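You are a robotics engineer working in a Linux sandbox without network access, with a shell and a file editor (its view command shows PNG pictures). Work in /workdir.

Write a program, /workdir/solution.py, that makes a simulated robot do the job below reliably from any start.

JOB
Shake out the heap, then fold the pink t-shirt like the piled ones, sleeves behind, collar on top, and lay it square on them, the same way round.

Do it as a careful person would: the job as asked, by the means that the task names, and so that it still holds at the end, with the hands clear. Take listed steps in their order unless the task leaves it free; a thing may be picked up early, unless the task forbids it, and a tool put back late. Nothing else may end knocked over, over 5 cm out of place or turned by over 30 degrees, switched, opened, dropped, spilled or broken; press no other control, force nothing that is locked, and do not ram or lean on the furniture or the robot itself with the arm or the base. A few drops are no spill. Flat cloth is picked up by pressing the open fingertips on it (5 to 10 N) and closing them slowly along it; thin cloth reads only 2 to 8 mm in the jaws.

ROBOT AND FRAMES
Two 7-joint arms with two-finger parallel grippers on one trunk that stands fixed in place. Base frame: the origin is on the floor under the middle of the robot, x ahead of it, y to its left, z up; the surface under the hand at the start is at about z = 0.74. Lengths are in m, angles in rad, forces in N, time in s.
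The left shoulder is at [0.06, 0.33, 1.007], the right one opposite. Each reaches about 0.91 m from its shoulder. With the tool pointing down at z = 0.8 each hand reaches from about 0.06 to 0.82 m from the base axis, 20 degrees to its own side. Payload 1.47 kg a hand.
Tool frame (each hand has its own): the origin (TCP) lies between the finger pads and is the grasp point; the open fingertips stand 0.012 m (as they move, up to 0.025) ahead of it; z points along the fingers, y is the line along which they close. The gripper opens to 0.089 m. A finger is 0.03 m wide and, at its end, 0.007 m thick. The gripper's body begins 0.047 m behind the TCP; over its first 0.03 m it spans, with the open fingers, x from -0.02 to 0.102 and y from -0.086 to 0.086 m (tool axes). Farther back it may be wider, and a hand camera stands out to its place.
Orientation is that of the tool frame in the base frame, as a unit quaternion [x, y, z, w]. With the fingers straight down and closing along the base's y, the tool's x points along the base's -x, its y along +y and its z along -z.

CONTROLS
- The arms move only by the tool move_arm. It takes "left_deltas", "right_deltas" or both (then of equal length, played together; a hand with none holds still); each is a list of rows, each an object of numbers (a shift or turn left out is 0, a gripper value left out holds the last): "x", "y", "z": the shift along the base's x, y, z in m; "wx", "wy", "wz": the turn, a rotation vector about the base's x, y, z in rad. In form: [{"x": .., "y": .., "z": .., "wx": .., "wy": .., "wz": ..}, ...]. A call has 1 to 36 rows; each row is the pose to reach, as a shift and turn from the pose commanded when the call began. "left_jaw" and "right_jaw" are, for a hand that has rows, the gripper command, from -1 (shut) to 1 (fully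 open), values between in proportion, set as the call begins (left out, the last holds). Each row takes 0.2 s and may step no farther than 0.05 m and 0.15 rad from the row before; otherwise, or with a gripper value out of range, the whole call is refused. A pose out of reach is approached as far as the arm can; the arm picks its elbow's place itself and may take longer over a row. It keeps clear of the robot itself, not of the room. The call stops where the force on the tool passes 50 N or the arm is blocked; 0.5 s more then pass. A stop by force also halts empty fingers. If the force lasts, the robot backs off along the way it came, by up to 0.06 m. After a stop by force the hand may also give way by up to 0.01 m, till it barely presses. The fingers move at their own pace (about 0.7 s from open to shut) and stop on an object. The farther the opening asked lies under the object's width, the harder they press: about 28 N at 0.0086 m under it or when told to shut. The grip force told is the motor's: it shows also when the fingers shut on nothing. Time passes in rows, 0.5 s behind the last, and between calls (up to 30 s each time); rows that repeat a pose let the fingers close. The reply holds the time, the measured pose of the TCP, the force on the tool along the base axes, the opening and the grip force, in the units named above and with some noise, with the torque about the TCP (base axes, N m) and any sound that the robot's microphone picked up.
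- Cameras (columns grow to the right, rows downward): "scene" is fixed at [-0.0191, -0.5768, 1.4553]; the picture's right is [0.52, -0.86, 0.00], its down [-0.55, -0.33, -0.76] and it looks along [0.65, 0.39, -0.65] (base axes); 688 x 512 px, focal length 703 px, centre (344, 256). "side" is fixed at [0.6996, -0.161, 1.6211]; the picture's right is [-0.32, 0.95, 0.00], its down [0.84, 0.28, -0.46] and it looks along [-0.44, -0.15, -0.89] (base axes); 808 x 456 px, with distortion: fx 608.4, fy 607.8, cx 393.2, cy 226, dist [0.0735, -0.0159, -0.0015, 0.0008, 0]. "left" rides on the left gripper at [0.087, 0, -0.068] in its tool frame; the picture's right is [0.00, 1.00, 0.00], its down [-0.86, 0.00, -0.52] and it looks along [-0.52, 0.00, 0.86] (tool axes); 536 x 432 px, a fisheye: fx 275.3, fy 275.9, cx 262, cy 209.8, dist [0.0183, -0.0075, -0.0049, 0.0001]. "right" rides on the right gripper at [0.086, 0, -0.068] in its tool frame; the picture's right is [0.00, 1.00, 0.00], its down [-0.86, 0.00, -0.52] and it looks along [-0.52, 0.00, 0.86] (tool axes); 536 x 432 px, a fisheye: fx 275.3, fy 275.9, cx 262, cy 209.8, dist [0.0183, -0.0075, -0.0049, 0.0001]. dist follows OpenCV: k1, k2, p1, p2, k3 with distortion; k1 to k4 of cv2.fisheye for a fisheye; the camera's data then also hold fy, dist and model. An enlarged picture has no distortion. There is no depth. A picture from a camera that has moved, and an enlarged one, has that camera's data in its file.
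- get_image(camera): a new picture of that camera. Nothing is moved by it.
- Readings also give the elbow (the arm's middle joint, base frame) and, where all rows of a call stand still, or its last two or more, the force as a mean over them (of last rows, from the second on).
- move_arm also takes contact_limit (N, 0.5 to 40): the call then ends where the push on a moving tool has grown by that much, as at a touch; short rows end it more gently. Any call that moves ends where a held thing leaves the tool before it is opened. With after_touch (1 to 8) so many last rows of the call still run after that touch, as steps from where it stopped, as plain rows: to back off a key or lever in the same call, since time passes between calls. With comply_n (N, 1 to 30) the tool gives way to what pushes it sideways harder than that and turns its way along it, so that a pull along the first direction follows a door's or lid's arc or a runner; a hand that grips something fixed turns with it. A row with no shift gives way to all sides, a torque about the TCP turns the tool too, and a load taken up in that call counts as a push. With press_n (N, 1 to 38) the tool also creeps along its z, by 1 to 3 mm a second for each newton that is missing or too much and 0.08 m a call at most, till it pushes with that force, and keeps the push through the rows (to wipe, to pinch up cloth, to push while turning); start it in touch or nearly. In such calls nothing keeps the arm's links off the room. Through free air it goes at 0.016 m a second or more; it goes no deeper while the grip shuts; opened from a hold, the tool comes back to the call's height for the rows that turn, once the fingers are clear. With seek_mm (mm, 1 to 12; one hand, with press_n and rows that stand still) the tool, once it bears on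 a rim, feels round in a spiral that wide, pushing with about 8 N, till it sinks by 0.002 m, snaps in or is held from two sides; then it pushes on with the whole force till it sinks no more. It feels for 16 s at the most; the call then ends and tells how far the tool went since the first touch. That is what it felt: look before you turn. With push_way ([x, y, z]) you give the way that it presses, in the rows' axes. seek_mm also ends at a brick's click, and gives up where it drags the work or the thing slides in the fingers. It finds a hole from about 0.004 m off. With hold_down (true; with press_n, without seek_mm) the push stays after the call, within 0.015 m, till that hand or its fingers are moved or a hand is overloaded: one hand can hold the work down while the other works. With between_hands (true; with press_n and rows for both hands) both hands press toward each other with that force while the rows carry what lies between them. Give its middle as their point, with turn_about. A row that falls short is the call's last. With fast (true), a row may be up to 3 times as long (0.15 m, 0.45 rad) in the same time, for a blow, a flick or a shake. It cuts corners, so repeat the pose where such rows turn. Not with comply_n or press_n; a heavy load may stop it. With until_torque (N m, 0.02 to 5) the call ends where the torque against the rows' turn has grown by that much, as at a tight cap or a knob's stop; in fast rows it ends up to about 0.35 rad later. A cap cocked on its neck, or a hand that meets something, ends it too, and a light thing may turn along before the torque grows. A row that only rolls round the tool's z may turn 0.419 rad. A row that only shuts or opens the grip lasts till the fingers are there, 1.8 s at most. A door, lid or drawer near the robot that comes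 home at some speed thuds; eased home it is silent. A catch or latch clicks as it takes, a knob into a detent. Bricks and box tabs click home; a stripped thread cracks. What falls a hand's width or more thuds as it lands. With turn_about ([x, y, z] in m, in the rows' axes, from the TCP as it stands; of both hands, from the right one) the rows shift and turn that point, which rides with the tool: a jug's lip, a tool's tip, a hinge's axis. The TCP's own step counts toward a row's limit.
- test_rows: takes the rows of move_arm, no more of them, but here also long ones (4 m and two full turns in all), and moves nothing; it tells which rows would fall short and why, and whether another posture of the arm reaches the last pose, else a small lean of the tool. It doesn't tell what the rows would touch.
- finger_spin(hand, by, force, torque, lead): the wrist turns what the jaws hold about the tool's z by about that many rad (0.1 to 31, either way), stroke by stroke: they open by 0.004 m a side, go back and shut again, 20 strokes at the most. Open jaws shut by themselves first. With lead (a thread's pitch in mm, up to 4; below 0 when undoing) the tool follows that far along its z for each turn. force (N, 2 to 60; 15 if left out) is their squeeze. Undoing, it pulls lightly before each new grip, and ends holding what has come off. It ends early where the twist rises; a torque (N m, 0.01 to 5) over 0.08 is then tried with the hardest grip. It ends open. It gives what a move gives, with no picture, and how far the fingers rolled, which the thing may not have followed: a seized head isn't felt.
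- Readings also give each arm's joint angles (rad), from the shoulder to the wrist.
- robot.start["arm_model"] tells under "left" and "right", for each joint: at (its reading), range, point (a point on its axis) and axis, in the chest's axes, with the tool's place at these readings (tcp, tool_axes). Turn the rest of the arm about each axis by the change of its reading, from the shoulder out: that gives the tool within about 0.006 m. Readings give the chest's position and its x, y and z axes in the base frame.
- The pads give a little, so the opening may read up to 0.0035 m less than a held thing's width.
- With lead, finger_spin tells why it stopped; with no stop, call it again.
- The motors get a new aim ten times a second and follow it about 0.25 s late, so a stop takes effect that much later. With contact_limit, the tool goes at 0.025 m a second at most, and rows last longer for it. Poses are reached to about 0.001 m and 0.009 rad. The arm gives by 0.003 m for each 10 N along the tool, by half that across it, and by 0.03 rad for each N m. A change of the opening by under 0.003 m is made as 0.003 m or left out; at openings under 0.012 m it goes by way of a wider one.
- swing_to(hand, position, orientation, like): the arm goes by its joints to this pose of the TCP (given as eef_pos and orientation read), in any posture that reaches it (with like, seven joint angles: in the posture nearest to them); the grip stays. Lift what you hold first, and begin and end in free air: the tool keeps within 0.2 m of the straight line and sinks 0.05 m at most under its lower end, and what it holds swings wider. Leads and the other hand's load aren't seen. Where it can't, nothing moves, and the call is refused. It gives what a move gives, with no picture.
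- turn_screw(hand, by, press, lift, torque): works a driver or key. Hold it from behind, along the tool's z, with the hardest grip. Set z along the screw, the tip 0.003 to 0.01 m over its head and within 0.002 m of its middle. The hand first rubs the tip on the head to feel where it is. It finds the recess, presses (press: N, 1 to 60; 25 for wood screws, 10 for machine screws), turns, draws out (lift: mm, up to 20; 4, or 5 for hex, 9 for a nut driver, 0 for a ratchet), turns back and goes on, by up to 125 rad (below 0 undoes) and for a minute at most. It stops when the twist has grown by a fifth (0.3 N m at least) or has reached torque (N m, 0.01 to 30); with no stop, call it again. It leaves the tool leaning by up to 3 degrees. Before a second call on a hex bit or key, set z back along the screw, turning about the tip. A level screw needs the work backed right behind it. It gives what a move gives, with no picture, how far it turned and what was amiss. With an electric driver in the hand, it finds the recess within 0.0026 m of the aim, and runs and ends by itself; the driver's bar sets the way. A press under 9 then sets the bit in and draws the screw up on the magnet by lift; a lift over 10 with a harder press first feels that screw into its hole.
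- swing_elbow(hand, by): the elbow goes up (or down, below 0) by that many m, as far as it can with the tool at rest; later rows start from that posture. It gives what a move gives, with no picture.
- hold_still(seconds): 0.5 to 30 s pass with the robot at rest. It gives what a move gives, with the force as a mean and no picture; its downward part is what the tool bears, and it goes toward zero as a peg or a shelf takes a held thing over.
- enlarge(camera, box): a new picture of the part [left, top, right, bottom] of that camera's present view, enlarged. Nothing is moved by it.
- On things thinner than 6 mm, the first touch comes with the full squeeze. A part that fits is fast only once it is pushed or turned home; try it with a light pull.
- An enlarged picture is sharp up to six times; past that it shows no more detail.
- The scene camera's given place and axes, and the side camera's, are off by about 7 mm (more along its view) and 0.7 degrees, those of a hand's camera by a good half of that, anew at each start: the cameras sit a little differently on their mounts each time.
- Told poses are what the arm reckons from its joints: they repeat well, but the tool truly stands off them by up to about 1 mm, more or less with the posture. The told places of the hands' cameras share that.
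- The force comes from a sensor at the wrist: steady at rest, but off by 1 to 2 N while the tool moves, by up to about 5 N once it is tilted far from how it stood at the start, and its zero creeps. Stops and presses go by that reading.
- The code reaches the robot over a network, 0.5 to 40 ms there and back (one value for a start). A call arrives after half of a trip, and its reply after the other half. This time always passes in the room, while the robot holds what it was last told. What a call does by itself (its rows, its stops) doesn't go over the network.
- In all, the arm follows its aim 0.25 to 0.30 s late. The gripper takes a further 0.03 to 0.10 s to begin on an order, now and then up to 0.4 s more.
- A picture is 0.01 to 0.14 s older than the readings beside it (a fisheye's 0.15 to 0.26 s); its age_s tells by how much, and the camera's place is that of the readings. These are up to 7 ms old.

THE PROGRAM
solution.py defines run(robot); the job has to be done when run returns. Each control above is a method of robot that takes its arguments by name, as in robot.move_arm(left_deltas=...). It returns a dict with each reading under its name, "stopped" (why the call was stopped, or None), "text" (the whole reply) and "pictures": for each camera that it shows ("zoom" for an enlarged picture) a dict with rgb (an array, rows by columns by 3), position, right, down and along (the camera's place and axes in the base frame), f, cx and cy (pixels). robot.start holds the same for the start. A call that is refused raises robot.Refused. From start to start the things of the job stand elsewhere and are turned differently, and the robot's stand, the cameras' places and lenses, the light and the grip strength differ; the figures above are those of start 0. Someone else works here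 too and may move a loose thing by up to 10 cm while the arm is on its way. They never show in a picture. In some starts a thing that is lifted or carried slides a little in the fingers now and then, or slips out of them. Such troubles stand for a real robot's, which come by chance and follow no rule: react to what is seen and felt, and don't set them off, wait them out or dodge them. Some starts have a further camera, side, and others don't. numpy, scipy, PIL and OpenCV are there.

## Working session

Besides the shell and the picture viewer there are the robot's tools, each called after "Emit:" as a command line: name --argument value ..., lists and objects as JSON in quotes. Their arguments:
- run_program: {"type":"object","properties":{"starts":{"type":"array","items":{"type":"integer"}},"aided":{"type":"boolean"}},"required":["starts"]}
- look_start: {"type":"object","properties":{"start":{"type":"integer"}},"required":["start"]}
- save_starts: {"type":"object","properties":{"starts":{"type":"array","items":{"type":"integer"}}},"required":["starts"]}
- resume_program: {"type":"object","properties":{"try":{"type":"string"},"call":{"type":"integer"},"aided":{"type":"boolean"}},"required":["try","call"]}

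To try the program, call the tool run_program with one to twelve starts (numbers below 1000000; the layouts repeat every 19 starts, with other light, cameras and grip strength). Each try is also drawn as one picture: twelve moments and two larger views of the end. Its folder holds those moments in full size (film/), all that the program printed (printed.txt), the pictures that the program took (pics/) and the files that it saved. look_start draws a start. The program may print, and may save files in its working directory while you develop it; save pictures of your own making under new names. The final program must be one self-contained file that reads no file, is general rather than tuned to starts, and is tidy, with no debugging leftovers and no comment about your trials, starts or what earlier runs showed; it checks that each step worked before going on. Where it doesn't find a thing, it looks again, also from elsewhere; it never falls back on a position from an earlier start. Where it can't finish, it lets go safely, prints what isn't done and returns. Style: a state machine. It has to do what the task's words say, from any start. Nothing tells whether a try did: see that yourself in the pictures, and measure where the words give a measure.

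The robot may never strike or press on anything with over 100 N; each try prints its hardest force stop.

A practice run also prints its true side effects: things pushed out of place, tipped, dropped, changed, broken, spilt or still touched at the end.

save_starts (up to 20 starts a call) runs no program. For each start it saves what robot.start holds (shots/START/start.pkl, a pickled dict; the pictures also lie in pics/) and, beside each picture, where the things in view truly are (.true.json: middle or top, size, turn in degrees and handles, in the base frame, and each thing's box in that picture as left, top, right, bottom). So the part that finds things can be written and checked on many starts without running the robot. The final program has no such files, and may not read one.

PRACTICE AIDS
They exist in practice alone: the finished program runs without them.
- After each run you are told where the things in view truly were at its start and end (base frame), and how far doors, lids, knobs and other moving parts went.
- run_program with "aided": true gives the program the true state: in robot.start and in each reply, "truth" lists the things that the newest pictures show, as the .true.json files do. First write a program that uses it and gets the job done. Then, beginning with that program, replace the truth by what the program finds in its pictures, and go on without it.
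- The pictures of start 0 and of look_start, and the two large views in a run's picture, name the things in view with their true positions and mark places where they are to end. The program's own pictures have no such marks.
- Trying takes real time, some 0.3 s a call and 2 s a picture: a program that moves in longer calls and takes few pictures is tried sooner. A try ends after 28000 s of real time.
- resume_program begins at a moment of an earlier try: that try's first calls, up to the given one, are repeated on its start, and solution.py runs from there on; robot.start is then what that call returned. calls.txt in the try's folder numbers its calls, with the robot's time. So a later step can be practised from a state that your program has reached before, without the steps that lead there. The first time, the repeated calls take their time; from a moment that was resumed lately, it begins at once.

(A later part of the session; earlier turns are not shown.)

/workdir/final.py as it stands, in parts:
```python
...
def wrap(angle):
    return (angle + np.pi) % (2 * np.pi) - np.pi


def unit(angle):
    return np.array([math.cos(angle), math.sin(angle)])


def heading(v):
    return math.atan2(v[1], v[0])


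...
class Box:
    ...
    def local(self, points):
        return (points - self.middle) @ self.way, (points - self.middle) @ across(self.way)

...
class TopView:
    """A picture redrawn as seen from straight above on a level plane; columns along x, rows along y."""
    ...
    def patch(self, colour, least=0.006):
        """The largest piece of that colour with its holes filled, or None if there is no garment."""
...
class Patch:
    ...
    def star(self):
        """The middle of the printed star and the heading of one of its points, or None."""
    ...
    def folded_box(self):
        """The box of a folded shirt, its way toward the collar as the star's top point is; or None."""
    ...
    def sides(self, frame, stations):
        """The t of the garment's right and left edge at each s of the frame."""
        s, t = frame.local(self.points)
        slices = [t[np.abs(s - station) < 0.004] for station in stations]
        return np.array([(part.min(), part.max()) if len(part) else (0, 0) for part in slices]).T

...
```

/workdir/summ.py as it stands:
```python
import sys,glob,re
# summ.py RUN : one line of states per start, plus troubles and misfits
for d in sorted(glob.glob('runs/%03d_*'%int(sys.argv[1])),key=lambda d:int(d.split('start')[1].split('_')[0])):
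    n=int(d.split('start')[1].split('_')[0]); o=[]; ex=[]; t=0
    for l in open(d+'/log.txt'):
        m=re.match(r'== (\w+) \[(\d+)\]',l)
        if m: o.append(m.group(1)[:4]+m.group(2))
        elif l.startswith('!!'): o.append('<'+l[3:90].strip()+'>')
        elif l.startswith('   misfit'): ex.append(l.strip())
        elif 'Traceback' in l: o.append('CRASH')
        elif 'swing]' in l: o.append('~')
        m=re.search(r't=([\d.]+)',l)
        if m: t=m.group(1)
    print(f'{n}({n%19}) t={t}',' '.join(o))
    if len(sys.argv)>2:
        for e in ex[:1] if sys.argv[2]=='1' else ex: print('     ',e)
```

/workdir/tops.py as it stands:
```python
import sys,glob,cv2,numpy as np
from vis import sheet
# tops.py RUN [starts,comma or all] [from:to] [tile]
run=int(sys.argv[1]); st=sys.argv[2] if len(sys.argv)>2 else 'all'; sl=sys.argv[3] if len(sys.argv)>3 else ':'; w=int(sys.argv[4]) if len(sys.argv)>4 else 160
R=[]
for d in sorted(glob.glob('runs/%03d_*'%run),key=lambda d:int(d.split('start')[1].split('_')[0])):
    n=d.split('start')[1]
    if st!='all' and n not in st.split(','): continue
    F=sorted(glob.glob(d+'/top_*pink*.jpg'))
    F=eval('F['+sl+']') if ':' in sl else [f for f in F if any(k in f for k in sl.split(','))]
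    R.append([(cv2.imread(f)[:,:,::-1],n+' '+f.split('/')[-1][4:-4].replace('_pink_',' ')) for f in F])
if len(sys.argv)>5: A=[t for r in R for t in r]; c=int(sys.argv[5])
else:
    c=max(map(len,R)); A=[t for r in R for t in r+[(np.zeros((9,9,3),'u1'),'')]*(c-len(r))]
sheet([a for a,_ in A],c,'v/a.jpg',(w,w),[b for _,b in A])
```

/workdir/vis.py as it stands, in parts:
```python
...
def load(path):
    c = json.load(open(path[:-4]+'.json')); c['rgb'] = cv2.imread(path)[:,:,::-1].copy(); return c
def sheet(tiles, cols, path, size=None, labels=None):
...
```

```bash
cd /workdir && python summ.py 44 2 | cut -c1-420; grep -n -A32 '== turn_over' runs/044_start125/log.txt | cut -c1-230 | head -90
```

```text
114(0) t=373.2 surv0 draw17 shak31 shak47 draw63 shak77 shak93 spre109 ~ ~ fold128 fold141 fetc154 ~ ~ stac169 ~ ~ ~ chec186 ~ ~ retu191 chec201 <The pink t-shirt lies folded on the pile.>
      misfit [-0.003  0.002  0.008 -0.004] (0.443,-0.254,-1,0.218x0.186) w [0.161 0.17  0.18  0.186 0.182] fill 0.88 crease 0.05 [ 0.076  0.061  0.086 -0.022  0.014  0.024  0.047 -0.019]
      misfit [ 0.017 -0.013 -0.373  0.379] (0.437,-0.637,0,0.217x0.186) w [0.158 0.169 0.178 0.185 0.185] fill 0.86 crease 0.00 [ 0.09  -0.321  0.103 -0.402  0.03  -0.36   0.064 -0.401]
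      misfit [-0.002  0.004  0.008 -0.003] (0.438,-0.637,-0,0.219x0.184) w [0.164 0.171 0.181 0.185 0.18 ] fill 0.87 crease 0.08 [ 0.072  0.06   0.084 -0.022  0.011  0.022  0.045 -0.019]
115(1) t=285.7 surv0 draw20 shak34 shak50 spre66 fold83 fold96 fetc109 stac123 ~ ~ ~ ~ chec141 retu144 chec155 <The pink t-shirt lies folded on the pile.>
      misfit [-0.007  0.005  0.007  0.001] (0.516,-0.260,5,0.227x0.197) w [0.17  0.178 0.187 0.196 0.193] fill 0.88 crease 0.09 [ 0.08   0.04   0.081 -0.037  0.025  0.009  0.055 -0.014]
      misfit [-0.148  0.19  -0.496  0.56 ] (0.398,-0.799,-32,0.228x0.196) w [0.144 0.066 0.    0.    0.   ] fill 0.58 crease 0.00 [-0.075 -0.549 -0.118 -0.61  -0.138 -0.541 -0.126 -0.578]
      misfit [-0.007  0.006  0.006  0.   ] (0.398,-0.799,-32,0.228x0.196) w [0.176 0.181 0.187 0.195 0.191] fill 0.90 crease 0.06 [ 0.079  0.038  0.081 -0.037  0.024  0.007  0.055 -0.016]
116(2) t=271.2 surv0 ~ ~ draw19 shak33 shak49 ~ ~ spre67 ~ ~ fold86 fold99 fetc112 stac125 chec139 retu142 ~ ~ chec154 <The pink t-shirt lies folded on the pile.>
      misfit [-0.004  0.002  0.014  0.007] (0.350,-0.306,-11,0.225x0.212) w [0.174 0.189 0.2   0.207 0.208] fill 0.85 crease 0.13 [ 0.093  0.058  0.084 -0.043  0.027  0.023  0.042 -0.012]
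      misfit [-0.009  0.023  0.109 -0.073] (0.347,-0.223,3,0.224x0.211) w [0.181 0.201 0.211 0.204 0.16 ] fill 0.74 crease 0.06 [0.062 0.163 0.078 0.064 0.007 0.112 0.031 0.083]
      misfit [-0.004  0.001  0.014  0.007] (0.348,-0.223,3,0.224x0.211) w [0.176 0.189 0.2   0.207 0.207] fill 0.85 crease 0.13 [ 0.093  0.06   0.084 -0.041  0.026  0.024  0.043 -0.01 ]
117(3) t=293.4 surv0 draw17 shak31 shak47 spre63 ~ ~ ~ fold83 fold96 fetc109 ~ ~ stac124 chec138 <CHECK: stopped in row 1 (right hand): the arm was blocked (arm near the robot's body);> <ASSESS: stopped in row 1 (right hand): the arm was blocked (arm near the robot's body);> <ASSESS: stopped in row 1 (right hand): the arm was blocked (arm near the robot's body);> chec153 retu156 chec166 <Not done: the pink t-shirt li
      misfit [-0.009  0.004  0.01   0.014] (0.317,-0.259,-1,0.222x0.210) w [0.173 0.18  0.195 0.209 0.21 ] fill 0.85 crease 0.09 [ 0.08   0.046  0.091 -0.049  0.03   0.01   0.051 -0.016]
      misfit [ 0.039 -0.024 -0.271  0.311] (0.344,-0.553,9,0.220x0.209) w [0.022 0.176 0.188 0.203 0.209] fill 0.73 crease 0.00 [ 0.107 -0.233  0.137 -0.324  0.064 -0.28   0.091 -0.301]
      misfit [-0.009  0.003  0.009  0.013] (0.344,-0.553,10,0.221x0.209) w [0.174 0.181 0.194 0.207 0.208] fill 0.86 crease 0.06 [ 0.078  0.045  0.092 -0.05   0.028  0.006  0.051 -0.019]
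118(4) t=241.4 surv0 ~ ~ draw19 shak33 spre49 fold66 fold79 fetc92 stac105 ~ ~ chec121 retu124 chec134 <The pink t-shirt lies folded on the pile.>
      misfit [-0.002 -0.001  0.013  0.006] (0.608,-0.184,-0,0.224x0.205) w [0.165 0.178 0.196 0.204 0.204] fill 0.86 crease 0.08 [ 0.102  0.061  0.097 -0.031  0.028  0.001  0.017 -0.021]
      misfit [-0.006  0.002 -0.096  0.113] (0.604,-0.292,-0,0.222x0.204) w [0.166 0.18  0.195 0.202 0.202] fill 0.87 crease 0.02 [ 0.102 -0.048  0.094 -0.14   0.027 -0.106  0.015 -0.127]
      misfit [-0.004 -0.001  0.012  0.006] (0.604,-0.293,-0,0.222x0.204) w [0.165 0.178 0.193 0.202 0.204] fill 0.87 crease 0.09 [ 0.106  0.061  0.098 -0.031  0.031  0.003  0.019 -0.018]
122(8) t=287.7 surv0 ~ ~ draw19 shak33 shak49 spre65 fold82 fold95 fetc108 stac121 chec139 retu142 ~ ~ ~ chec155 <The pink t-shirt lies folded on the pile.>
      misfit [-0.01   0.007  0.003 -0.006] (0.638,-0.134,10,0.219x0.180) w [0.152 0.164 0.174 0.179 0.175] fill 0.86 crease 0.05 [ 0.062  0.016  0.089 -0.038  0.044 -0.024  0.009  0.022]
      misfit [ 0.001 -0.003 -0.195  0.194] (0.669,-0.333,13,0.219x0.180) w [0.153 0.163 0.174 0.18  0.178] fill 0.86 crease 0.00 [ 0.07  -0.182  0.099 -0.234  0.055 -0.222  0.017 -0.178]
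      misfit [-0.01   0.007  0.003 -0.006] (0.669,-0.334,13,0.218x0.181) w [0.154 0.166 0.176 0.179 0.176] fill 0.87 crease 0.05 [ 0.062  0.015  0.088 -0.038  0.044 -0.024  0.009  0.023]
124(10) t=289.6 surv0 draw20 shak34 shak50 spre66 fold83 fold96 fetc109 ~ ~ ~ stac126 chec140 ~ retu144 ~ ~ chec157 <The pink t-shirt lies folded on the pile.>
      misfit [-0.003  0.002  0.012  0.016] (0.451,-0.262,-0,0.224x0.211) w [0.163 0.177 0.196 0.21  0.211] fill 0.85 crease 0.06 [ 0.076  0.053  0.085 -0.056  0.039  0.003  0.043  0.009]
      misfit [-0.003  0.    -0.453  0.47 ] (0.452,-0.721,-0,0.222x0.201) w [0.168 0.179 0.192 0.201 0.2  ] fill 0.88 crease 0.00 [ 0.079 -0.413  0.083 -0.525  0.04  -0.461  0.043 -0.455]
      misfit [-0.003  0.002  0.006  0.012] (0.452,-0.720,-3,0.221x0.202) w [0.168 0.179 0.192 0.201 0.2  ] fill 0.88 crease 0.10 [ 0.079  0.047  0.083 -0.065  0.04  -0.001  0.043  0.005]
125(11) t=356.0 surv0 draw20 shak34 <SHAKE_OUT: a hand holds no cloth> draw49 shak63 shak79 shak95 ~ ~ ~ draw114 shak128 shak144 spre160 turn177 <TURN_OVER: the arms cannot follow any plan> turn190 <ASSESS: the arms block each other's way> <ASSESS: the arms block each other's way> <STOP assess the arms block each other's way> <The pink t-shirt lies folded on the pile.>
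126(12) t=312.6 surv0 draw20 shak34 shak50 spre66 fold83 fold96 fetc109 stac123 ~ ~ ~ ~ chec149 ~ ~ retu154 ~ chec166 ~ ~ <Not done: the pink t-shirt lies on the pile, but its collar does not show in the middle>
      misfit [-0.006  0.005 -0.003  0.013] (0.379,-0.267,-1,0.229x0.199) w [0.158 0.177 0.188 0.197 0.197] fill 0.86 crease 0.22 [ 0.065  0.034  0.063 -0.007  0.043  0.017  0.045 -0.007]
      misfit [ 0.139 -0.109 -0.436  0.487] (0.491,-0.725,26,0.229x0.187) w [0.    0.    0.032 0.15  0.192] fill 0.61 crease 0.00 [ 0.17  -0.396  0.19  -0.433  0.158 -0.422  0.173 -0.442]
      misfit [-0.006  0.006 -0.009  0.009] (0.491,-0.726,26,0.229x0.188) w [0.161 0.173 0.182 0.186 0.181] fill 0.88 crease 0.16 [ 0.064  0.029  0.065 -0.013  0.042  0.012  0.046 -0.013]
130(16) t=313.1 surv0 draw20 shak34 spre50 ~ shak68 ~ spre85 ~ fold103 fold116 fetc129 ~ ~ ~ stac146 chec160 retu163 chec174 <Not done: the pink t-shirt lies on the pile, but it does not fit the pile's edges.>
      misfit [-0.008  0.002  0.024  0.009] (0.547,-0.243,-0,0.222x0.220) w [0.168 0.183 0.201 0.216 0.216] fill 0.83 crease 0.10 [ 0.094  0.064  0.086 -0.017  0.033  0.031  0.046 -0.   ]
      misfit [-0.041  0.045 -0.487  0.521] (0.496,-0.744,-8,0.223x0.219) w [0.183 0.197 0.213 0.21  0.006] fill 0.80 crease 0.00 [ 0.066 -0.452  0.045 -0.531  0.001 -0.476  0.009 -0.509]
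      misfit [-0.008  0.003  0.023  0.008] (0.496,-0.744,-8,0.223x0.218) w [0.171 0.184 0.2   0.214 0.214] fill 0.84 crease 0.12 [ 0.094  0.065  0.084 -0.017  0.033  0.032  0.045  0.001]
131(17) t=359.7 surv0 draw20 shak34 shak50 shak66 draw82 shak96 spre112 fold129 fold142 fetc155 stac169 ~ ~ ~ chec186 ~ ~ retu191 chec201 <The pink t-shirt lies folded on the pile.>
      misfit [-0.001  0.003  0.008  0.011] (0.530,-0.257,3,0.229x0.207) w [0.165 0.174 0.192 0.207 0.198] fill 0.84 crease 0.09 [ 0.076  0.055  0.082 -0.06   0.033  0.017  0.041 -0.013]
      misfit [-0.042  0.056 -0.382  0.411] (0.487,-0.647,-12,0.230x0.204) w [0.18  0.194 0.201 0.182 0.005] fill 0.76 crease 0.00 [ 0.043 -0.36   0.022 -0.473 -0.008 -0.385 -0.008 -0.417]
      misfit [0.001 0.003 0.008 0.008] (0.488,-0.646,-12,0.230x0.203) w [0.166 0.175 0.19  0.203 0.197] fill 0.85 crease 0.09 [ 0.075  0.052  0.083 -0.063  0.032  0.014  0.04  -0.017]
132(18) t=326.7 surv0 ~ draw18 shak32 draw48 shak62 shak78 spre94 fold111 fold124 fetc137 stac150 chec164 retu167 chec177 <The pink t-shirt lies folded on the pile.>
      misfit [-0.004  0.     0.017  0.002] (0.643,-0.133,-0,0.220x0.204) w [0.163 0.18  0.195 0.204 0.204] fill 0.87 crease 0.12 [ 0.086  0.042  0.092 -0.034  0.031  0.018  0.041  0.002]
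      misfit [-0.032  0.052 -0.173  0.219] (0.609,-0.329,-22,0.222x0.206) w [0.189 0.204 0.211 0.145 0.076] fill 0.70 crease 0.00 [ 0.059 -0.19   0.036 -0.264 -0.    -0.192  0.003 -0.21 ]
      misfit [-0.003  0.001  0.018  0.003] (0.609,-0.329,-22,0.222x0.206) w [0.167 0.182 0.196 0.205 0.204] fill 0.86 crease 0.12 [ 0.086  0.042  0.093 -0.035  0.033  0.018  0.042  0.002]
151:== turn_over [177] t=298.3
152-  [179 t=306.8] l[0.696 0.158 0.832] [-0.  -0.  -3.1] F[-0.  0. -0.] g0.0312 | r[ 0.711 -0.052  0.832] [0.1 0.  0.1] F[-0. -1.  0.] g0.0296 E [-0.22  1.15] 
153-  [181 t=307.6] l[0.696 0.158 0.834] [ 0.   0.  -3.1] F[0. 0. 0.] g0.0312 | r[ 0.712 -0.052  0.833] [0.1 0.  0.1] F[ 0. -1.  0.] g0.0296 E [-0.22  1.15] 
154-  [183 t=308.6] l[0.695 0.157 0.833] [ 0.   0.  -3.1] F[0. 0. 0.] g0.0312 | r[ 0.712 -0.052  0.833] [0.1 0.  0.1] F[ 0. -1.  1.] g0.0296 E [-0.22  1.15] 
155-  [185 t=309.6] l[0.696 0.158 0.833] [-0.  -0.  -3.1] F[-0.  0.  0.] g0.0312 | r[ 0.711 -0.052  0.833] [ 0.1 -0.   0.1] F[ 0. -1.  1.] g0.0296 E [-0.22  1.15] 
156-!! TURN_OVER: the arms cannot follow any plan
157-  [186 t=310.9] l[0.696 0.158 0.833] [-0.  -0.  -3.1] F[-0.  0. -0.] g0.0401 | r[ 0.711 -0.052  0.833] [ 0.1 -0.   0.1] F[ 0. -1.  1.] g0.0395 E [-0.22  1.15] 
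158-  [187 t=311.9] l[0.696 0.158 0.88 ] [-0.  -0.  -3.1] F[0. 0. 0.] g0.0401 | r[ 0.711 -0.052  0.881] [ 0.1 -0.   0.1] F[-0. -1.  0.] g0.0395 E [-0.22  1.16] 
159-  [189 t=315.3] l[0.359 0.4   1.05 ] [-0.  0.  0.] F[0. 0. 0.] g0.0401 | r[0.466 0.042 1.198] [0.3 0.  0. ] F[-0. -1.  1.] g0.0887 E [-0.24  1.28] 
160-LOOK 14 [190] at [0.528 0.028] area 0.136 hems [(0.1, '(0.322,-0.014,10,0.000x0.300)')] front None None {'lies_open': 0.9, 'top_z': 0.777}
161:== turn_over [190] t=315.3
162-  [192 t=324.1] l[0.695 0.156 0.835] [-0.  -0.  -3.1] F[-0.  0.  0.] g0.03 | r[ 0.71  -0.055  0.834] [0.1 0.  0.1] F[ 0. -1.  0.] g0.0296 E [-0.23  1.16] 
163-  [194 t=326.2] l[0.695 0.154 0.752] [-0.  -0.  -3.1] F[0. 0. 0.] g0.0304 | r[ 0.709 -0.057  0.753] [0.  0.  0.1] F[ 0. -1.  1.] g0.0296 E [-0.22  1.11] 
164-  [195 t=327.7] l[0.697 0.154 0.742] [ 0.  -0.  -3.1] F[-2.  1.  6.] g0.0304 | r[ 0.711 -0.056  0.743] [0.  0.  0.1] F[-1. -2.  6.] g0.03 E [-0.22  1.11] 
165-  [196 t=333.3] l[0.697 0.153 0.742] [ 0.  -0.  -3.1] F[ 0. -1.  7.] g0.0032 | r[ 0.711 -0.055  0.743] [0.1 0.  0.1] F[-0. -0.  7.] g0.004 E [-0.22  1.11] 
166-  [197 t=336.3] l[0.546 0.132 1.243] [ 0.2 -0.1 -3.1] F[ 1. -2.  0.] g0.0029 | r[ 0.561 -0.081  1.243] [0.3 0.1 0.1] F[0. 0. 0.] g0.004 E [-0.28  1.29] 
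167-  [198 t=337.7] l[0.547 0.131 1.251] [ 0.3 -0.1 -3.1] F[-0. -2.  0.] g0.0029 | r[ 0.561 -0.08   1.251] [0.3 0.2 0.1] F[-0. -0.  1.] g0.004 E [-0.28  1.28] 
168-  [199 t=343.0] l[0.309 0.051 1.176] [ 0.1 -0.2 -1.2] F[ 0.  0. -0.] g0.0025 | r[0.492 0.124 1.175] [-0.1  0.6  1.9] F[-0. -1. -1.] g0.004 E [-0.27  1.27] 
169-  [200 t=347.8] l[ 0.647 -0.27   0.756] [ 0.5 -0.8 -0.8] F[1. 1. 5.] g0.0029 | r[ 0.795 -0.122  0.752] [0.2 0.2 2.3] F[-1. -3.  1.] g0.0036 E [-0.27  1.09] 
170-  [201 t=349.9] l[ 0.648 -0.269  0.759] [ 0.5 -0.8 -0.8] F[-0. -1.  3.] g0.0276 | r[ 0.795 -0.122  0.752] [0.2 0.2 2.3] F[-0. -1.  1.] g0.0276 E [-0.27  1.09] 
171-  [202 t=351.0] l[ 0.644 -0.27   0.833] [ 0.3 -0.9 -0.8] F[ 1. -1.  1.] g0.0276 | r[ 0.796 -0.122  0.84 ] [0.3 0.1 2.3] F[ 0. -2.  1.] g0.0276 E [-0.27  1.13] 
172-!! ASSESS: the arms block each other's way
173-  [203 t=352.3] l[ 0.644 -0.271  0.834] [ 0.3 -0.9 -0.8] F[ 0. -1.  0.] g0.0395 | r[ 0.796 -0.122  0.84 ] [0.3 0.1 2.3] F[ 0. -2.  1.] g0.0395 E [-0.27  1.13] 
174-  [204 t=354.1] l[ 0.644 -0.27   0.879] [ 0.3 -0.9 -0.8] F[ 0. -1.  0.] g0.0395 | r[ 0.796 -0.122  0.881] [0.3 0.1 2.3] F[ 0. -2.  1.] g0.0395 E [-0.27  1.14] 
175-!! ASSESS: the arms block each other's way
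176-  [205 t=355.2] l[ 0.644 -0.27   0.879] [ 0.3 -0.9 -0.8] F[ 0. -0.  0.] g0.0395 | r[ 0.796 -0.122  0.881] [0.3 0.1 2.3] F[-0. -2.  1.] g0.0395 E [-0.27  1.14] 
177-  [206 t=356.0] l[ 0.644 -0.27   0.88 ] [ 0.3 -0.9 -0.8] F[ 0. -0.  1.] g0.0395 | r[ 0.796 -0.122  0.881] [0.3 0.1 2.3] F[ 0. -2.  1.] g0.0395 E [-0.27  1.14] 
178-!! STOP assess the arms block each other's way
179-!! The pink t-shirt lies folded on the pile.
```

```bash
cd /workdir && grep -n -A40 '== stack' runs/044_start117/log.txt | cut -c1-250 | head -70; python tops.py 44 all -1: 250 4
```

```text
107:== stack [124] t=225.4
108-  [126 t=227.5] l[0.36  0.399 1.05 ] [ 0.  0. -0.] F[ 0. -0. -0.] g0.0256 | r[0.399 0.015 1.198] [ 0.2 -0.   0. ] F[-0.  0.  0.] g0.0884 E [-0.29  1.3 ] 
109-LOOK 12 [127] at [0.462 0.01 ] area 0.076 hems [] front (0.547,0.001,1,0.000x0.000) 0.0 {'lies_open': 0.5, 'top_z': 0.767}
110-   sides [-0.073 -0.076 -0.077 -0.076 -0.078 -0.079 -0.079 -0.08   0.092  0.096  0.097  0.097  0.096  0.099  0.104  0.109]
111-  [129 t=231.4] l[0.454 0.098 0.832] [ 0.  -0.3  1.6] F[ 1. -0. -0.] g0.0404 | r[ 0.458 -0.079  0.832] [-0.   0.2 -1.6] F[-0. -0.  0.] g0.04 E [-0.29  1.29] 
112-  [131 t=232.6] l[0.455 0.061 0.754] [ 0.  -0.4  1.6] F[ 1. -0.  0.] g0.0404 | r[ 0.457 -0.039  0.754] [-0.   0.2 -1.5] F[0. 0. 0.] g0.04 E [-0.25  1.27] 
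113-  [132 t=234.2] l[0.456 0.058 0.748] [ 0.  -0.4  1.6] F[-1.  2.  8.] g0.0408 | r[ 0.458 -0.037  0.745] [-0.   0.2 -1.6] F[-2. -2.  9.] g0.0404 E [-0.24  1.26] 
114-  [133 t=239.8] l[0.457 0.057 0.748] [ 0.  -0.4  1.6] F[0. 0. 9.] g0.0085 | r[ 0.458 -0.036  0.747] [-0.   0.2 -1.5] F[-1.  0.  9.] g0.0068 E [-0.24  1.26] 
115-  [134 t=242.1] l[0.453 0.059 1.033] [ 0.  -0.4  1.6] F[ 1.  0. -1.] g0.0075 | r[ 0.455 -0.04   1.032] [-0.   0.2 -1.5] F[ 0.  0. -0.] g0.0064 E [-0.31  1.3 ] 
116-  [135 t=245.3] l[ 0.463 -0.213  1.037] [-0.  -0.3  1.5] F[ 0. -0. -0.] g0.0081 | r[ 0.46  -0.308  1.037] [-0.   0.2 -1.6] F[-0. -0.  0.] g0.0064 E [-0.36  1.3 ] 
117-  [136 t=249.6] l[ 0.228 -0.204  0.799] [ 0.3 -0.3  1.5] F[ 0. -0.  0.] g0.0075 | r[ 0.224 -0.301  0.799] [-0.3  0.1 -1.6] F[1. 0. 2.] g0.0064 E [-0.38  1.27] 
118-  [137 t=251.3] l[ 0.227 -0.204  0.799] [ 0.3 -0.3  1.5] F[ 1. -0. -0.] g0.0248 | r[ 0.223 -0.3    0.799] [-0.3  0.1 -1.6] F[-0.  0.  1.] g0.0252 E [-0.38  1.27] 
119-  [138 t=252.5] l[ 0.207 -0.173  0.88 ] [ 0.3 -0.3  1.5] F[ 0. -0. -1.] g0.0248 | r[ 0.201 -0.329  0.879] [-0.   0.2 -1.6] F[-0.  0.  0.] g0.0252 E [-0.36  1.12] 
120-== check [138] t=252.5
121-  [140 t=253.9] l[ 0.211 -0.154  0.886] [ 0.3 -0.3  1.5] F[ 0. -1. -0.] g0.0248 | r[ 0.205 -0.327  0.887] [-0.   0.2 -1.5] F[ 6. -0. -1.] g0.088 E [-0.37  1.12] stopped in row 1 (right hand): the arm was blocked (arm near the robot's body); the c
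122-     > stops so far: 1
123-!! CHECK: stopped in row 1 (right hand): the arm was blocked (arm near the robot's body); the commanded pose is now the measured one
124-  [141 t=255.3] l[ 0.214 -0.153  0.886] [ 0.3 -0.3  1.5] F[ 0. -0. -0.] g0.0396 | r[ 0.205 -0.326  0.887] [-0.   0.2 -1.5] F[ 4. -1. -2.] g0.088 E [-0.37  1.12] 
125-     > stops so far: 1
126-  [142 t=256.0] l[ 0.214 -0.153  0.886] [ 0.3 -0.3  1.5] F[ 0. -0. -0.] g0.0396 | r[ 0.205 -0.326  0.887] [-0.   0.2 -1.5] F[ 4. -1. -2.] g0.088 E [-0.37  1.12] 
127-     > stops so far: 1
128-  [144 t=257.2] l[ 0.214 -0.152  0.886] [ 0.3 -0.3  1.5] F[ 1. -1. -1.] g0.0396 | r[ 0.205 -0.326  0.888] [-0.   0.2 -1.5] F[ 0. -0.  0.] g0.0888 E [-0.34  1.13] stopped in row 1 (right hand): the arm was blocked (arm near the robot's body); the 
129-     > stops so far: 2
130-!! ASSESS: stopped in row 1 (right hand): the arm was blocked (arm near the robot's body); the commanded pose is now the measured one
131-  [145 t=258.4] l[ 0.214 -0.152  0.886] [ 0.3 -0.3  1.5] F[ 0. -0. -1.] g0.0396 | r[ 0.205 -0.326  0.888] [-0.   0.2 -1.5] F[-0. -0.  0.] g0.0888 E [-0.34  1.13] 
132-     > stops so far: 2
133-  [146 t=259.1] l[ 0.214 -0.152  0.886] [ 0.3 -0.3  1.5] F[ 0. -0. -1.] g0.0396 | r[ 0.205 -0.326  0.888] [-0.   0.2 -1.5] F[ 0. -0.  0.] g0.0888 E [-0.34  1.13] 
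134-     > stops so far: 2
135-  [148 t=260.8] l[ 0.214 -0.144  0.887] [ 0.3 -0.2  1.5] F[ 0. -1. -1.] g0.0396 | r[ 0.205 -0.325  0.892] [-0.   0.2 -1.5] F[ 0. -0.  0.] g0.0888 E [-0.28  1.14] stopped in row 1 (right hand): the arm was blocked (arm near the robot's body); the 
136-     > stops so far: 3
137-!! ASSESS: stopped in row 1 (right hand): the arm was blocked (arm near the robot's body); the commanded pose is now the measured one
138-  [149 t=262.0] l[ 0.216 -0.143  0.887] [ 0.3 -0.2  1.5] F[ 0. -0. -1.] g0.0396 | r[ 0.205 -0.325  0.892] [-0.   0.2 -1.5] F[0. 0. 0.] g0.0888 E [-0.28  1.14] 
139-     > stops so far: 3
140-  [150 t=262.7] l[ 0.216 -0.143  0.887] [ 0.3 -0.2  1.5] F[ 0. -0. -0.] g0.0396 | r[ 0.205 -0.325  0.892] [-0.   0.2 -1.5] F[0. 0. 0.] g0.0888 E [-0.28  1.14] 
141-     > stops so far: 3
142-  [152 t=265.8] l[0.359 0.4   1.051] [ 0. -0.  0.] F[ 0. -0. -0.] g0.0396 | r[ 0.269 -0.256  1.198] [ 0.3 -0.   0. ] F[-0. -0.  0.] g0.0888 E [-0.38  1.23] 
143-     > stops so far: 3
144-LOOK 13 [153] at [ 0.318 -0.26 ] area 0.049 hems [] front None None {'lies_open': 0.28, 'top_z': 0.816}
145-== check [153] t=265.8
146-  [155 t=267.6] l[0.36  0.399 1.049] [ 0. -0.  0.] F[ 1. -1. -0.] g0.0396 | r[ 0.268 -0.256  1.078] [ 0.3 -0.   0. ] F[-0.  0.  0.] g0.0888 E [-0.39  1.19] 
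147-     > stops so far: 3
```

View /workdir/v/a.jpg

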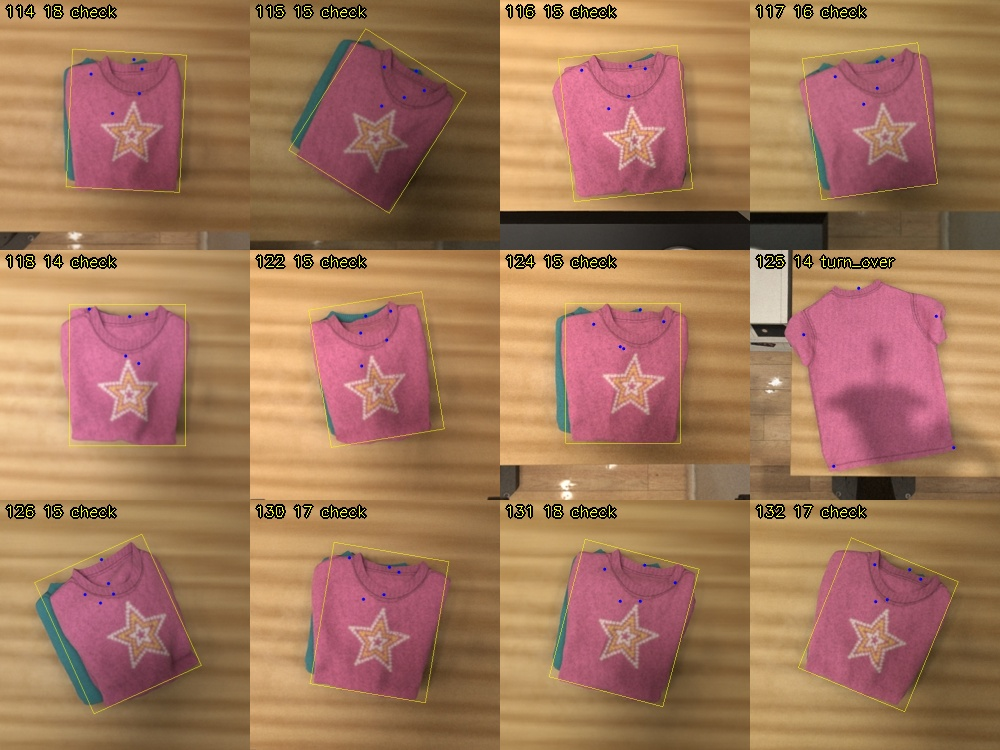

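```bash
cd /workdir && cat folds.py; python folds.py 44 | cut -c1-260; cat t2.py; cat t4.py; cat t8.py
```

```text
import sys,glob,re,numpy as np
np.set_printoptions(precision=0,suppress=True,linewidth=200)
for run in sys.argv[1:]:
  for d in sorted(glob.glob('runs/%03d_*'%int(run))):
    L=open(d+'/log.txt').read().split('\n'); prev=None; st=None; g=''
    for i,l in enumerate(L):
        if l.startswith('== '): st=l.split()[1]; g=''
        if st=='fold_side' and not g:
            m=re.findall(r' g(0\.00\d+)',l)
            if len(m)==2: g='/'.join(str(round(float(x)*1e4)) for x in m)
        m=re.match(r'LOOK \d+ \[(\d+)\].*front \((.*?),(.*?),(.*?),',l)
        if m:
            p=np.array([float(m.group(2)),float(m.group(3))]); a=np.radians(float(m.group(4))); S=np.array(L[i+1].split('[')[1].strip(' ]').split(),float)*1e3
            if st=='fold_side' and prev is not None and g:
                dt=(p-prev[0])@[-np.sin(a),np.cos(a)]*1e3; ds=(p-prev[0])@[np.cos(a),np.sin(a)]*1e3
                print(d[5:].replace('_start',' '),m.group(1),'u',m.group(4),g,'star ds %.0f dt %.0f'%(ds,dt),'R',prev[1][[0,7]],'>',S[[0,3,7]],'L',prev[1][[8,15]],'>',S[[8,11,15]])
            prev=p,S
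044 114 141 u 14 32/36 star ds 1 dt -35 R [-152. -165.] > [-61. -65. -71.] L [150. 165.] > [157. 157. 167.]
044 114 154 u 12 47/29 star ds -2 dt 18 R [-61. -71.] > [-77. -78. -73.] L [157. 167.] > [88. 89. 99.]
044 115 96 u 2 43/36 star ds 4 dt -31 R [-150. -175.] > [-66. -69. -73.] L [152. 188.] > [161. 159. 190.]
044 115 109 u -1 36/40 star ds 1 dt 15 R [-66. -73.] > [-79. -81. -74.] L [161. 190.] > [ 88.  87. 112.]
044 116 99 u 10 36/32 star ds 5 dt -25 R [-157. -176.] > [-79. -79. -74.] L [158. 180.] > [155. 157. 178.]
044 116 112 u 10 40/40 star ds 2 dt 20 R [-79. -74.] > [-81. -85. -84.] L [155. 178.] > [ 92.  96. 107.]
044 117 96 u 1 32/48 star ds 4 dt -26 R [-148. -169.] > [-67. -69. -73.] L [150. 181.] > [165. 159. 183.]
044 117 109 u 0 36/40 star ds 0 dt 18 R [-67. -73.] > [-73. -77. -77.] L [165. 183.] > [ 92.  96. 110.]
044 118 79 u 11 31/51 star ds 2 dt -20 R [-152. -176.] > [-67. -74. -84.] L [154. 163.] > [154. 159. 159.]
044 118 92 u 9 31/27 star ds 4 dt 24 R [-67. -84.] > [-84. -88. -85.] L [154. 159.] > [ 83.  84. 105.]
044 122 95 u 0 46/24 star ds 13 dt 28 R [-149. -159.] > [-152. -156. -160.] L [156. 183.] > [64. 69. 82.]
044 122 108 u 1 53/32 star ds 2 dt -25 R [-152. -160.] > [-79. -78. -83.] L [64. 82.] > [81. 82. 82.]
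044 124 96 u -1 55/55 star ds -1 dt 19 R [-140. -166.] > [-156. -160. -168.] L [142. 170.] > [75. 78. 92.]
044 124 109 u 1 32/37 star ds 3 dt -23 R [-156. -168.] > [-74. -78. -87.] L [75. 92.] > [94. 94. 95.]
044 126 96 u -0 24/43 star ds 5 dt -30 R [-155. -178.] > [-76. -75. -73.] L [155. 167.] > [155. 155. 168.]
044 126 109 u -0 43/35 star ds 3 dt 17 R [-76. -73.] > [-75. -78. -77.] L [155. 168.] > [ 90.  90. 106.]
044 130 116 u 2 35/31 star ds 2 dt -31 R [-159. -178.] > [-69. -70. -77.] L [153. 169.] > [158. 159. 171.]
044 130 129 u 0 47/66 star ds 0 dt 18 R [-69. -77.] > [-78. -78. -82.] L [158. 171.] > [ 90.  92. 104.]
044 131 142 u 11 36/29 star ds 2 dt -35 R [-159. -178.] > [-72. -70. -78.] L [152. 174.] > [160. 159. 176.]
044 131 155 u 10 48/67 star ds 3 dt 19 R [-72. -78.] > [-76. -79. -79.] L [160. 176.] > [ 83.  87. 104.]
044 132 124 u 10 51/32 star ds 5 dt 21 R [-147. -164.] > [-166. -165. -174.] L [145. 167.] > [71. 70. 88.]
044 132 137 u 10 67/45 star ds 3 dt -25 R [-166. -174.] > [-85. -88. -84.] L [71. 88.] > [84. 86. 93.]
from job import *
import time,sys
from multiprocessing import Pool
np.set_printoptions(suppress=True,precision=3)
L={0:(0.441,-0.633,1,.238,-.989),1:(0.402,-0.798,-31,.18,-1.082),2:(0.349,-0.228,9,.18,-.578),3:(0.343,-0.56,10,.19,-.887),4:(0.609,-0.306,1,.334,-.638),5:(0.457,-0.325,-9,.24,-.638),6:(0.437,-0.236,-6,.2,-.53),7:(0.46,-0.198,-4,.289,-.593),8:(0.682,-0.345,10,.388,-.689),9:(0.559,-0.263,13,.277,-.584),10:(0.447,-0.705,1,.286,-1.03),11:(0.559,-0.751,23,.289,-1.025),12:(0.483,-0.70,30,.25,-1.0),13:(0.459,-0.636,5,.25,-.98),14:(0.473,-0.228,-20,.25,-.58),15:(0.548,-0.711,21,.29,-1.0),16:(0.5,-.741,-8,.28,-1.03),17:(0.499,-0.637,-11,.28,-.98),18:(0.612,-0.348,-21,.33,-.64)}
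def mk(k):
    x,y,a,near,right=L[k]; j=Job.__new__(Job); j.room=r=Room(); r.near,r.right,r.left=near,right,right+1.265; r.pile=Box((x,y),unit(math.radians(a)),0.226,0.187); r.pile_height=0.04; j.fetched=False; j.places=None; j.home=r.pile; return j
def B(b): return f'({b.middle[0]:.2f},{b.middle[1]:.2f},{math.degrees(heading(b.way)):.0f})'
def one(k):
    j=mk(k); r=j.room; home=r.pile; t=time.time(); o=f'{k} {B(home)} '
    try:
        tr,dock=j.dock_plan(); j.dock=dock; o+=f'dock {B(dock)} {loading_cost(r,dock):.2f} lean {9 if tr is None else norm(tr[0][3:5]):.1f} t{time.time()-t:.0f}'
        end=np.array([max(0.66,r.near+0.41),j.middle_y(0.27)])
        pts=np.array([end+[-0.31,0.135],end+[-0.31,-0.135]]); P=j.lay_plans(pts,unit(np.pi),True)
        w=P[0][1][-2]; m=(w['left'][:2]+w['right'][:2])/2; w=P[0][1][-5]; u=normed((w['left'][:2]+w['right'][:2])/2-m); box=Box(m+0.2*u,u,.44,.19)
        o+=f' place {B(box)} {[round(float(c),2) for c,_ in P][:2]} t{time.time()-t:.0f}'
        F=[r.plans(tuck_tracks(np.array([box.at(s, side * 0.082) for s in (-0.2, 0.18)]), -side * across(box.way))) for side in (1,-1)]
        o+=f' folds {[round(float(f[0][0]),2) if f else None for f in F]}'
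        r.pile=dock; S=r.plan(HANDS,stack_tracks(np.array([box.at(0,GRIP),box.at(0,-GRIP)]),u,dock,0.04,0.3)); o+=f' stack {S and round(float(S[0]),2)}'
        if tr is not None:
            tr,e=j.push_plan(home.offset_from, LOADED_LEANS); o+=f' back {e.offset_from(home):.3f}'
    except (Trouble,IndexError) as e: o+=f' !! {e}'
    return o
if __name__=='__main__':
    with Pool() as p:
        for o in p.imap(one,[int(a) for a in sys.argv[1:]] or L): print(o,flush=True)
from job import *
import sys,time
from multiprocessing import Pool
def f(a):
    h,x,y=a; r=Room(); r.pile=p=Box((x,y),unit(math.radians(h)),0.229,0.189); r.pile_height=0.04
    c=loading_cost(r,p)
    box=Box((0.5,0.08),unit(0.17),.44,.19)
    P=r.plan(HANDS,stack_tracks(np.array([box.at(0,GRIP),box.at(0,-GRIP)]),box.way,p,0.04,0.3))
    if not P: return f'{min(c,9):4.2f}  -    '.replace('9.00',' -  ')
    lat=np.array([[-w['left'][3:5]@across(p.way),w['right'][3:5]@across(p.way)] for w in P[1][5:-2]])*10
    return f'{min(c,9):4.2f} {lat[0,0]:.0f}{lat[0,1]:.0f} {lat[-1,0]:.0f}{lat[-1,1]:.0f} '.replace('9.00',' -  ')
X=[0.33,0.39,0.45,0.51,0.57,0.63,0.69]; Y=[-0.12,-0.18,-0.24,-0.3,-0.36]
if __name__=='__main__':
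  t=time.time()
  with Pool() as p:
    for h in (-22,-8,12):
        R=p.map(f,[(h,x,y) for x in X for y in Y]); print('head',h,Y)
        for i,x in enumerate(X): print(x,'| '.join(R[i*5:i*5+5]))
  print(time.time()-t)
from t2 import *
def f(a):
    k,u,y=a; j=mk(k); r=j.room; way=unit(math.radians(u))
    x=r.near+0.22*way[0]+0.15*abs(way[1])-float(sys.argv[2])*(abs(u)>5)
    x=max(x,0.46)
    box=Box((x,y),way,.44,.32); sl=Box(box.at(0.1), box.way, 0.14, SHIRT_SPAN)
    g=min(box.gap_to(r.pile), sl.gap_to(r.pile) + 0.02)
    F=[r.plans(tuck_tracks(np.array([box.at(s, side * 0.08) for s in (-0.2, 0.18)]), -side * across(box.way))) for side in (1,-1)]
    dock=Box((max(r.near+0.12,0.45),-0.25),unit(-0.07),.229,.189); r.pile=dock
    S=r.plan(HANDS,stack_tracks(np.array([box.at(0,GRIP),box.at(0,-GRIP)]),way,dock,0.04,0.3))
    return ('*' if g<0.035 else ' ')+' '.join(['%.1f'%f[0][0] if f else ' - ' for f in F]+['%.1f'%S[0] if S else ' - '])
if __name__=='__main__':
    Y=[-0.05,0,0.05,0.1,0.15,0.2]
    with Pool() as p:
        for k in map(int,sys.argv[1].split(',')):
            print('layout',k,Y)
            for u in (-40,-30,-20,-10,0,10,20,30,40): print('%3d'%u,' |'.join(p.map(f,[(k,u,y) for y in Y])),flush=True)
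```

```bash
cd /workdir && cat > packs.py <<'E'
import sys,glob,pickle,re
from job import *
np.set_printoptions(precision=0,suppress=True,linewidth=220)
# packs.py RUNS : every packet look, in the true pile's frame when known
for run in sys.argv[1:]:
  for d in sorted(glob.glob('runs/%03d_*'%int(run))):
    for f in sorted(glob.glob(d+'/top_*pink_check.jpg'))[:1]:
        c,mid,h,t=pickle.load(open(f[:f.index('_pink')]+'.pkl','rb')); v=TopView(c,mid,0.2,h); p=v.patch(v.pink); b=p.folded_box()
        if b is None: print(d,'no star'); continue
        S=np.linspace(-0.095,0.085,7); r,l=p.sides(b,S); sl,of=np.polyfit(S,(r+l)/2,1); b=Box(b.at(0,of),unit(heading(b.way)+sl),b.length,b.width); r,l=p.sides(b,S)
        st=b.local(p.star()[0]); a=wrap(5*(p.star()[1]-heading(b.way)))/5
        hull=cv2.convexHull(p.outline.astype('f4')); R=cv2.minAreaRect(hull)[1]
        print(d[5:].replace('_start',' '),'w',(l-r)*1e3,'star s %.0f t %.0f a %.0f'%(st[0]*1e3,st[1]*1e3,math.degrees(a)),'neck',t and np.array(b.local(np.array(t['neck'][:2])))*1e3,'rect %.0fx%.0f fill %.2f hull %.2f'%(max(R)*1e3,min(R)*1e3,p.area/R[0]/R[1],cv2.contourArea(hull)/R[0]/R[1]),'top',t and t['top_z'], t and t.get('size'))
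E
python packs.py 44; python - <<'E'
import pickle,glob
f=sorted(glob.glob('/workdir/runs/044_start118/top_*.pkl'))[-1]
print(pickle.load(open(f,'rb'))[3])
f=sorted(glob.glob('/workdir/runs/044_start118/top_*.pkl'))[0]
print(pickle.load(open(f,'rb'))[3])
E
ls runs/044_start118
```

```text
044 114 w [159. 165. 171. 179. 183. 185. 179.] star s -16 t -11 a -4 neck [104. -17.] rect 217x186 fill 0.89 hull 0.92 top 0.823 None
044 115 w [165. 174. 178. 184. 191. 197. 193.] star s -19 t -11 a -2 neck [103. -14.] rect 228x197 fill 0.88 hull 0.91 top 0.816 None
044 116 w [171. 181. 191. 199. 205. 208. 202.] star s -27 t -14 a -1 neck [ 94. -19.] rect 225x212 fill 0.86 hull 0.89 top 0.816 None
044 117 w [189. 195. 200. 210. 221. 228. 233.] star s -23 t -14 a -4 neck [100. -22.] rect 243x233 fill 0.86 hull 0.89 top 0.816 None
044 118 w [165. 173. 183. 194. 203. 206. 197.] star s -30 t -8 a 2 neck [93. -6.] rect 223x205 fill 0.86 hull 0.89 top 0.818 None
044 122 w [144. 155. 164. 170. 177. 178. 176.] star s -22 t 2 a -1 neck [98. -3.] rect 219x181 fill 0.87 hull 0.90 top 0.832 None
044 124 w [164. 172. 180. 192. 206. 212. 207.] star s -18 t -9 a -1 neck [104. -17.] rect 223x214 fill 0.84 hull 0.87 top 0.818 None
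044 126 w [161. 164. 176. 184. 196. 198. 196.] star s -24 t -12 a -2 neck [106.  -3.] rect 229x199 fill 0.86 hull 0.89 top 0.829 None
044 130 w [167. 174. 185. 197. 209. 218. 216.] star s -24 t -9 a -1 neck [97. -9.] rect 224x221 fill 0.83 hull 0.86 top 0.819 None
044 131 w [162. 170. 176. 188. 201. 204. 195.] star s -17 t -6 a -3 neck [104.  -8.] rect 229x206 fill 0.85 hull 0.89 top 0.82 None
044 132 w [161. 173. 183. 192. 201. 204. 200.] star s -22 t -8 a -4 neck [100. -20.] rect 219x205 fill 0.87 hull 0.89 top 0.819 None
{'name': 'pink t-shirt', 'centre': [0.598, -0.296, 0.796], 'corners': [[0.494, -0.377, 0.798], [0.688, -0.398, 0.793], [0.707, -0.209, 0.788], [0.503, -0.213, 0.798]], 'top_z': 0.818, 'own_corners': [[0.711, -0.235, 0.796], [0.703, -0.327, 0.79], [0.636, -0.293, 0.787], [0.624, -0.314, 0.801]], 'lies_open': 0.27, 'neck': [0.699, -0.3, 0.791]}
{'name': 'folded teal t-shirt', 'centre': [0.61, -0.306, 0.771], 'size': [0.189, 0.229, 0.021], 'yaw': -89.0, 'tilt': 0, 'foot_top_z': [0.761, 0.782]}
calls.txt
film
film.png
log.txt
pics
printed.txt
solution.py
top_01.pkl
top_01_teal_survey.jpg
top_02.pkl
top_02_pink_survey.jpg
top_03.pkl
top_03_pink_draw_out.jpg
top_04.pkl
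top_04_pink_shake_out.jpg
top_05.pkl
top_05_teal_spread.jpg
top_06.pkl
top_06_pink_spread.jpg
top_07.pkl
top_07_pink_fold_side.jpg
top_08.pkl
top_08_pink_fold_side.jpg
top_09.pkl
top_09_teal_fetch_pile.jpg
top_10.pkl
top_10_teal_fetch_pile.jpg
top_11.pkl
top_11_pink_stack.jpg
top_12.pkl
top_12_pink_check.jpg
top_13.pkl
top_13_pink_return_pile.jpg
top_14.pkl
top_14_pink_check.jpg
```

```bash
cd /workdir && python tops.py 44 115,117,118,124,126,132 spread,fold_side 250 6
```

```text
(no output)
```

View /workdir/v/a.jpg

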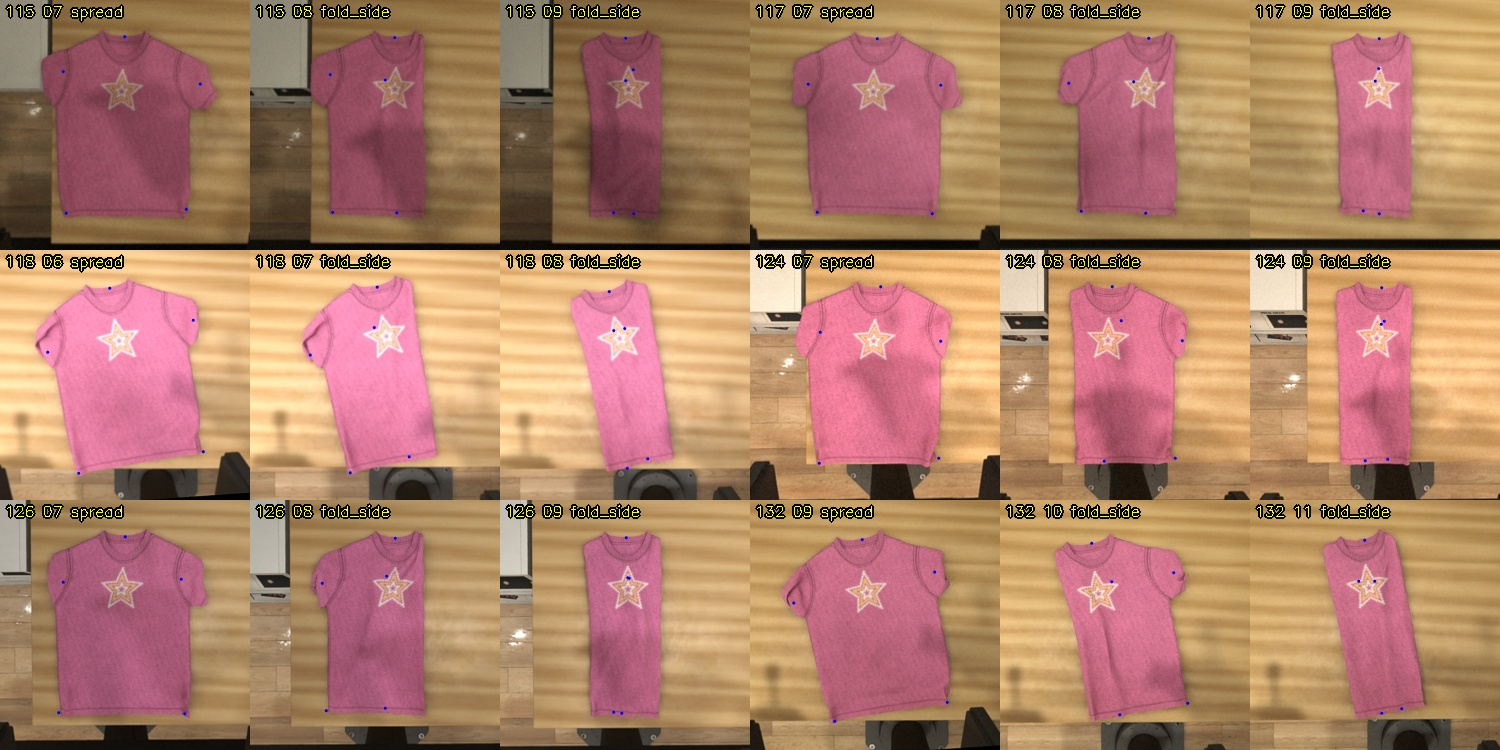

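```bash
cd /workdir && ls runs/044_start122/film runs/044_start122/pics | head -50; python - <<'E'
import glob,cv2
from vis import sheet
T=[];L=[]
for n in (122,126,114,118,130,115):
    f=sorted(glob.glob(f'runs/044_start{n}/top_*pink_check.jpg'))[0]
    T.append(cv2.imread(f)[60:440,60:440,::-1]); L.append(str(n))
sheet(T,3,'v/a.jpg',(440,440),L)
E
```

```text
runs/044_start122/film:
00_0s.png
01_19s.png
02_40s.png
03_53s.png
04_72s.png
05_91s.png
06_126s.png
07_156s.png
08_184s.png
09_207s.png
10_247s.png
11_288s.png

runs/044_start122/pics:
000_left.json
000_left.png
000_right.json
000_right.png
000_scene.json
000_scene.png
000_side.json
000_side.png
006_right.json
006_right.png
009_left.json
009_left.png
018_zoom.json
018_zoom.png
021_zoom.json
021_zoom.png
039_zoom.json
039_zoom.png
061_zoom.json
061_zoom.png
081_zoom.json
081_zoom.png
084_zoom.json
084_zoom.png
101_zoom.json
101_zoom.png
116_zoom.json
116_zoom.png
132_zoom.json
132_zoom.png
135_zoom.json
135_zoom.png
147_zoom.json
147_zoom.png
150_zoom.json
```

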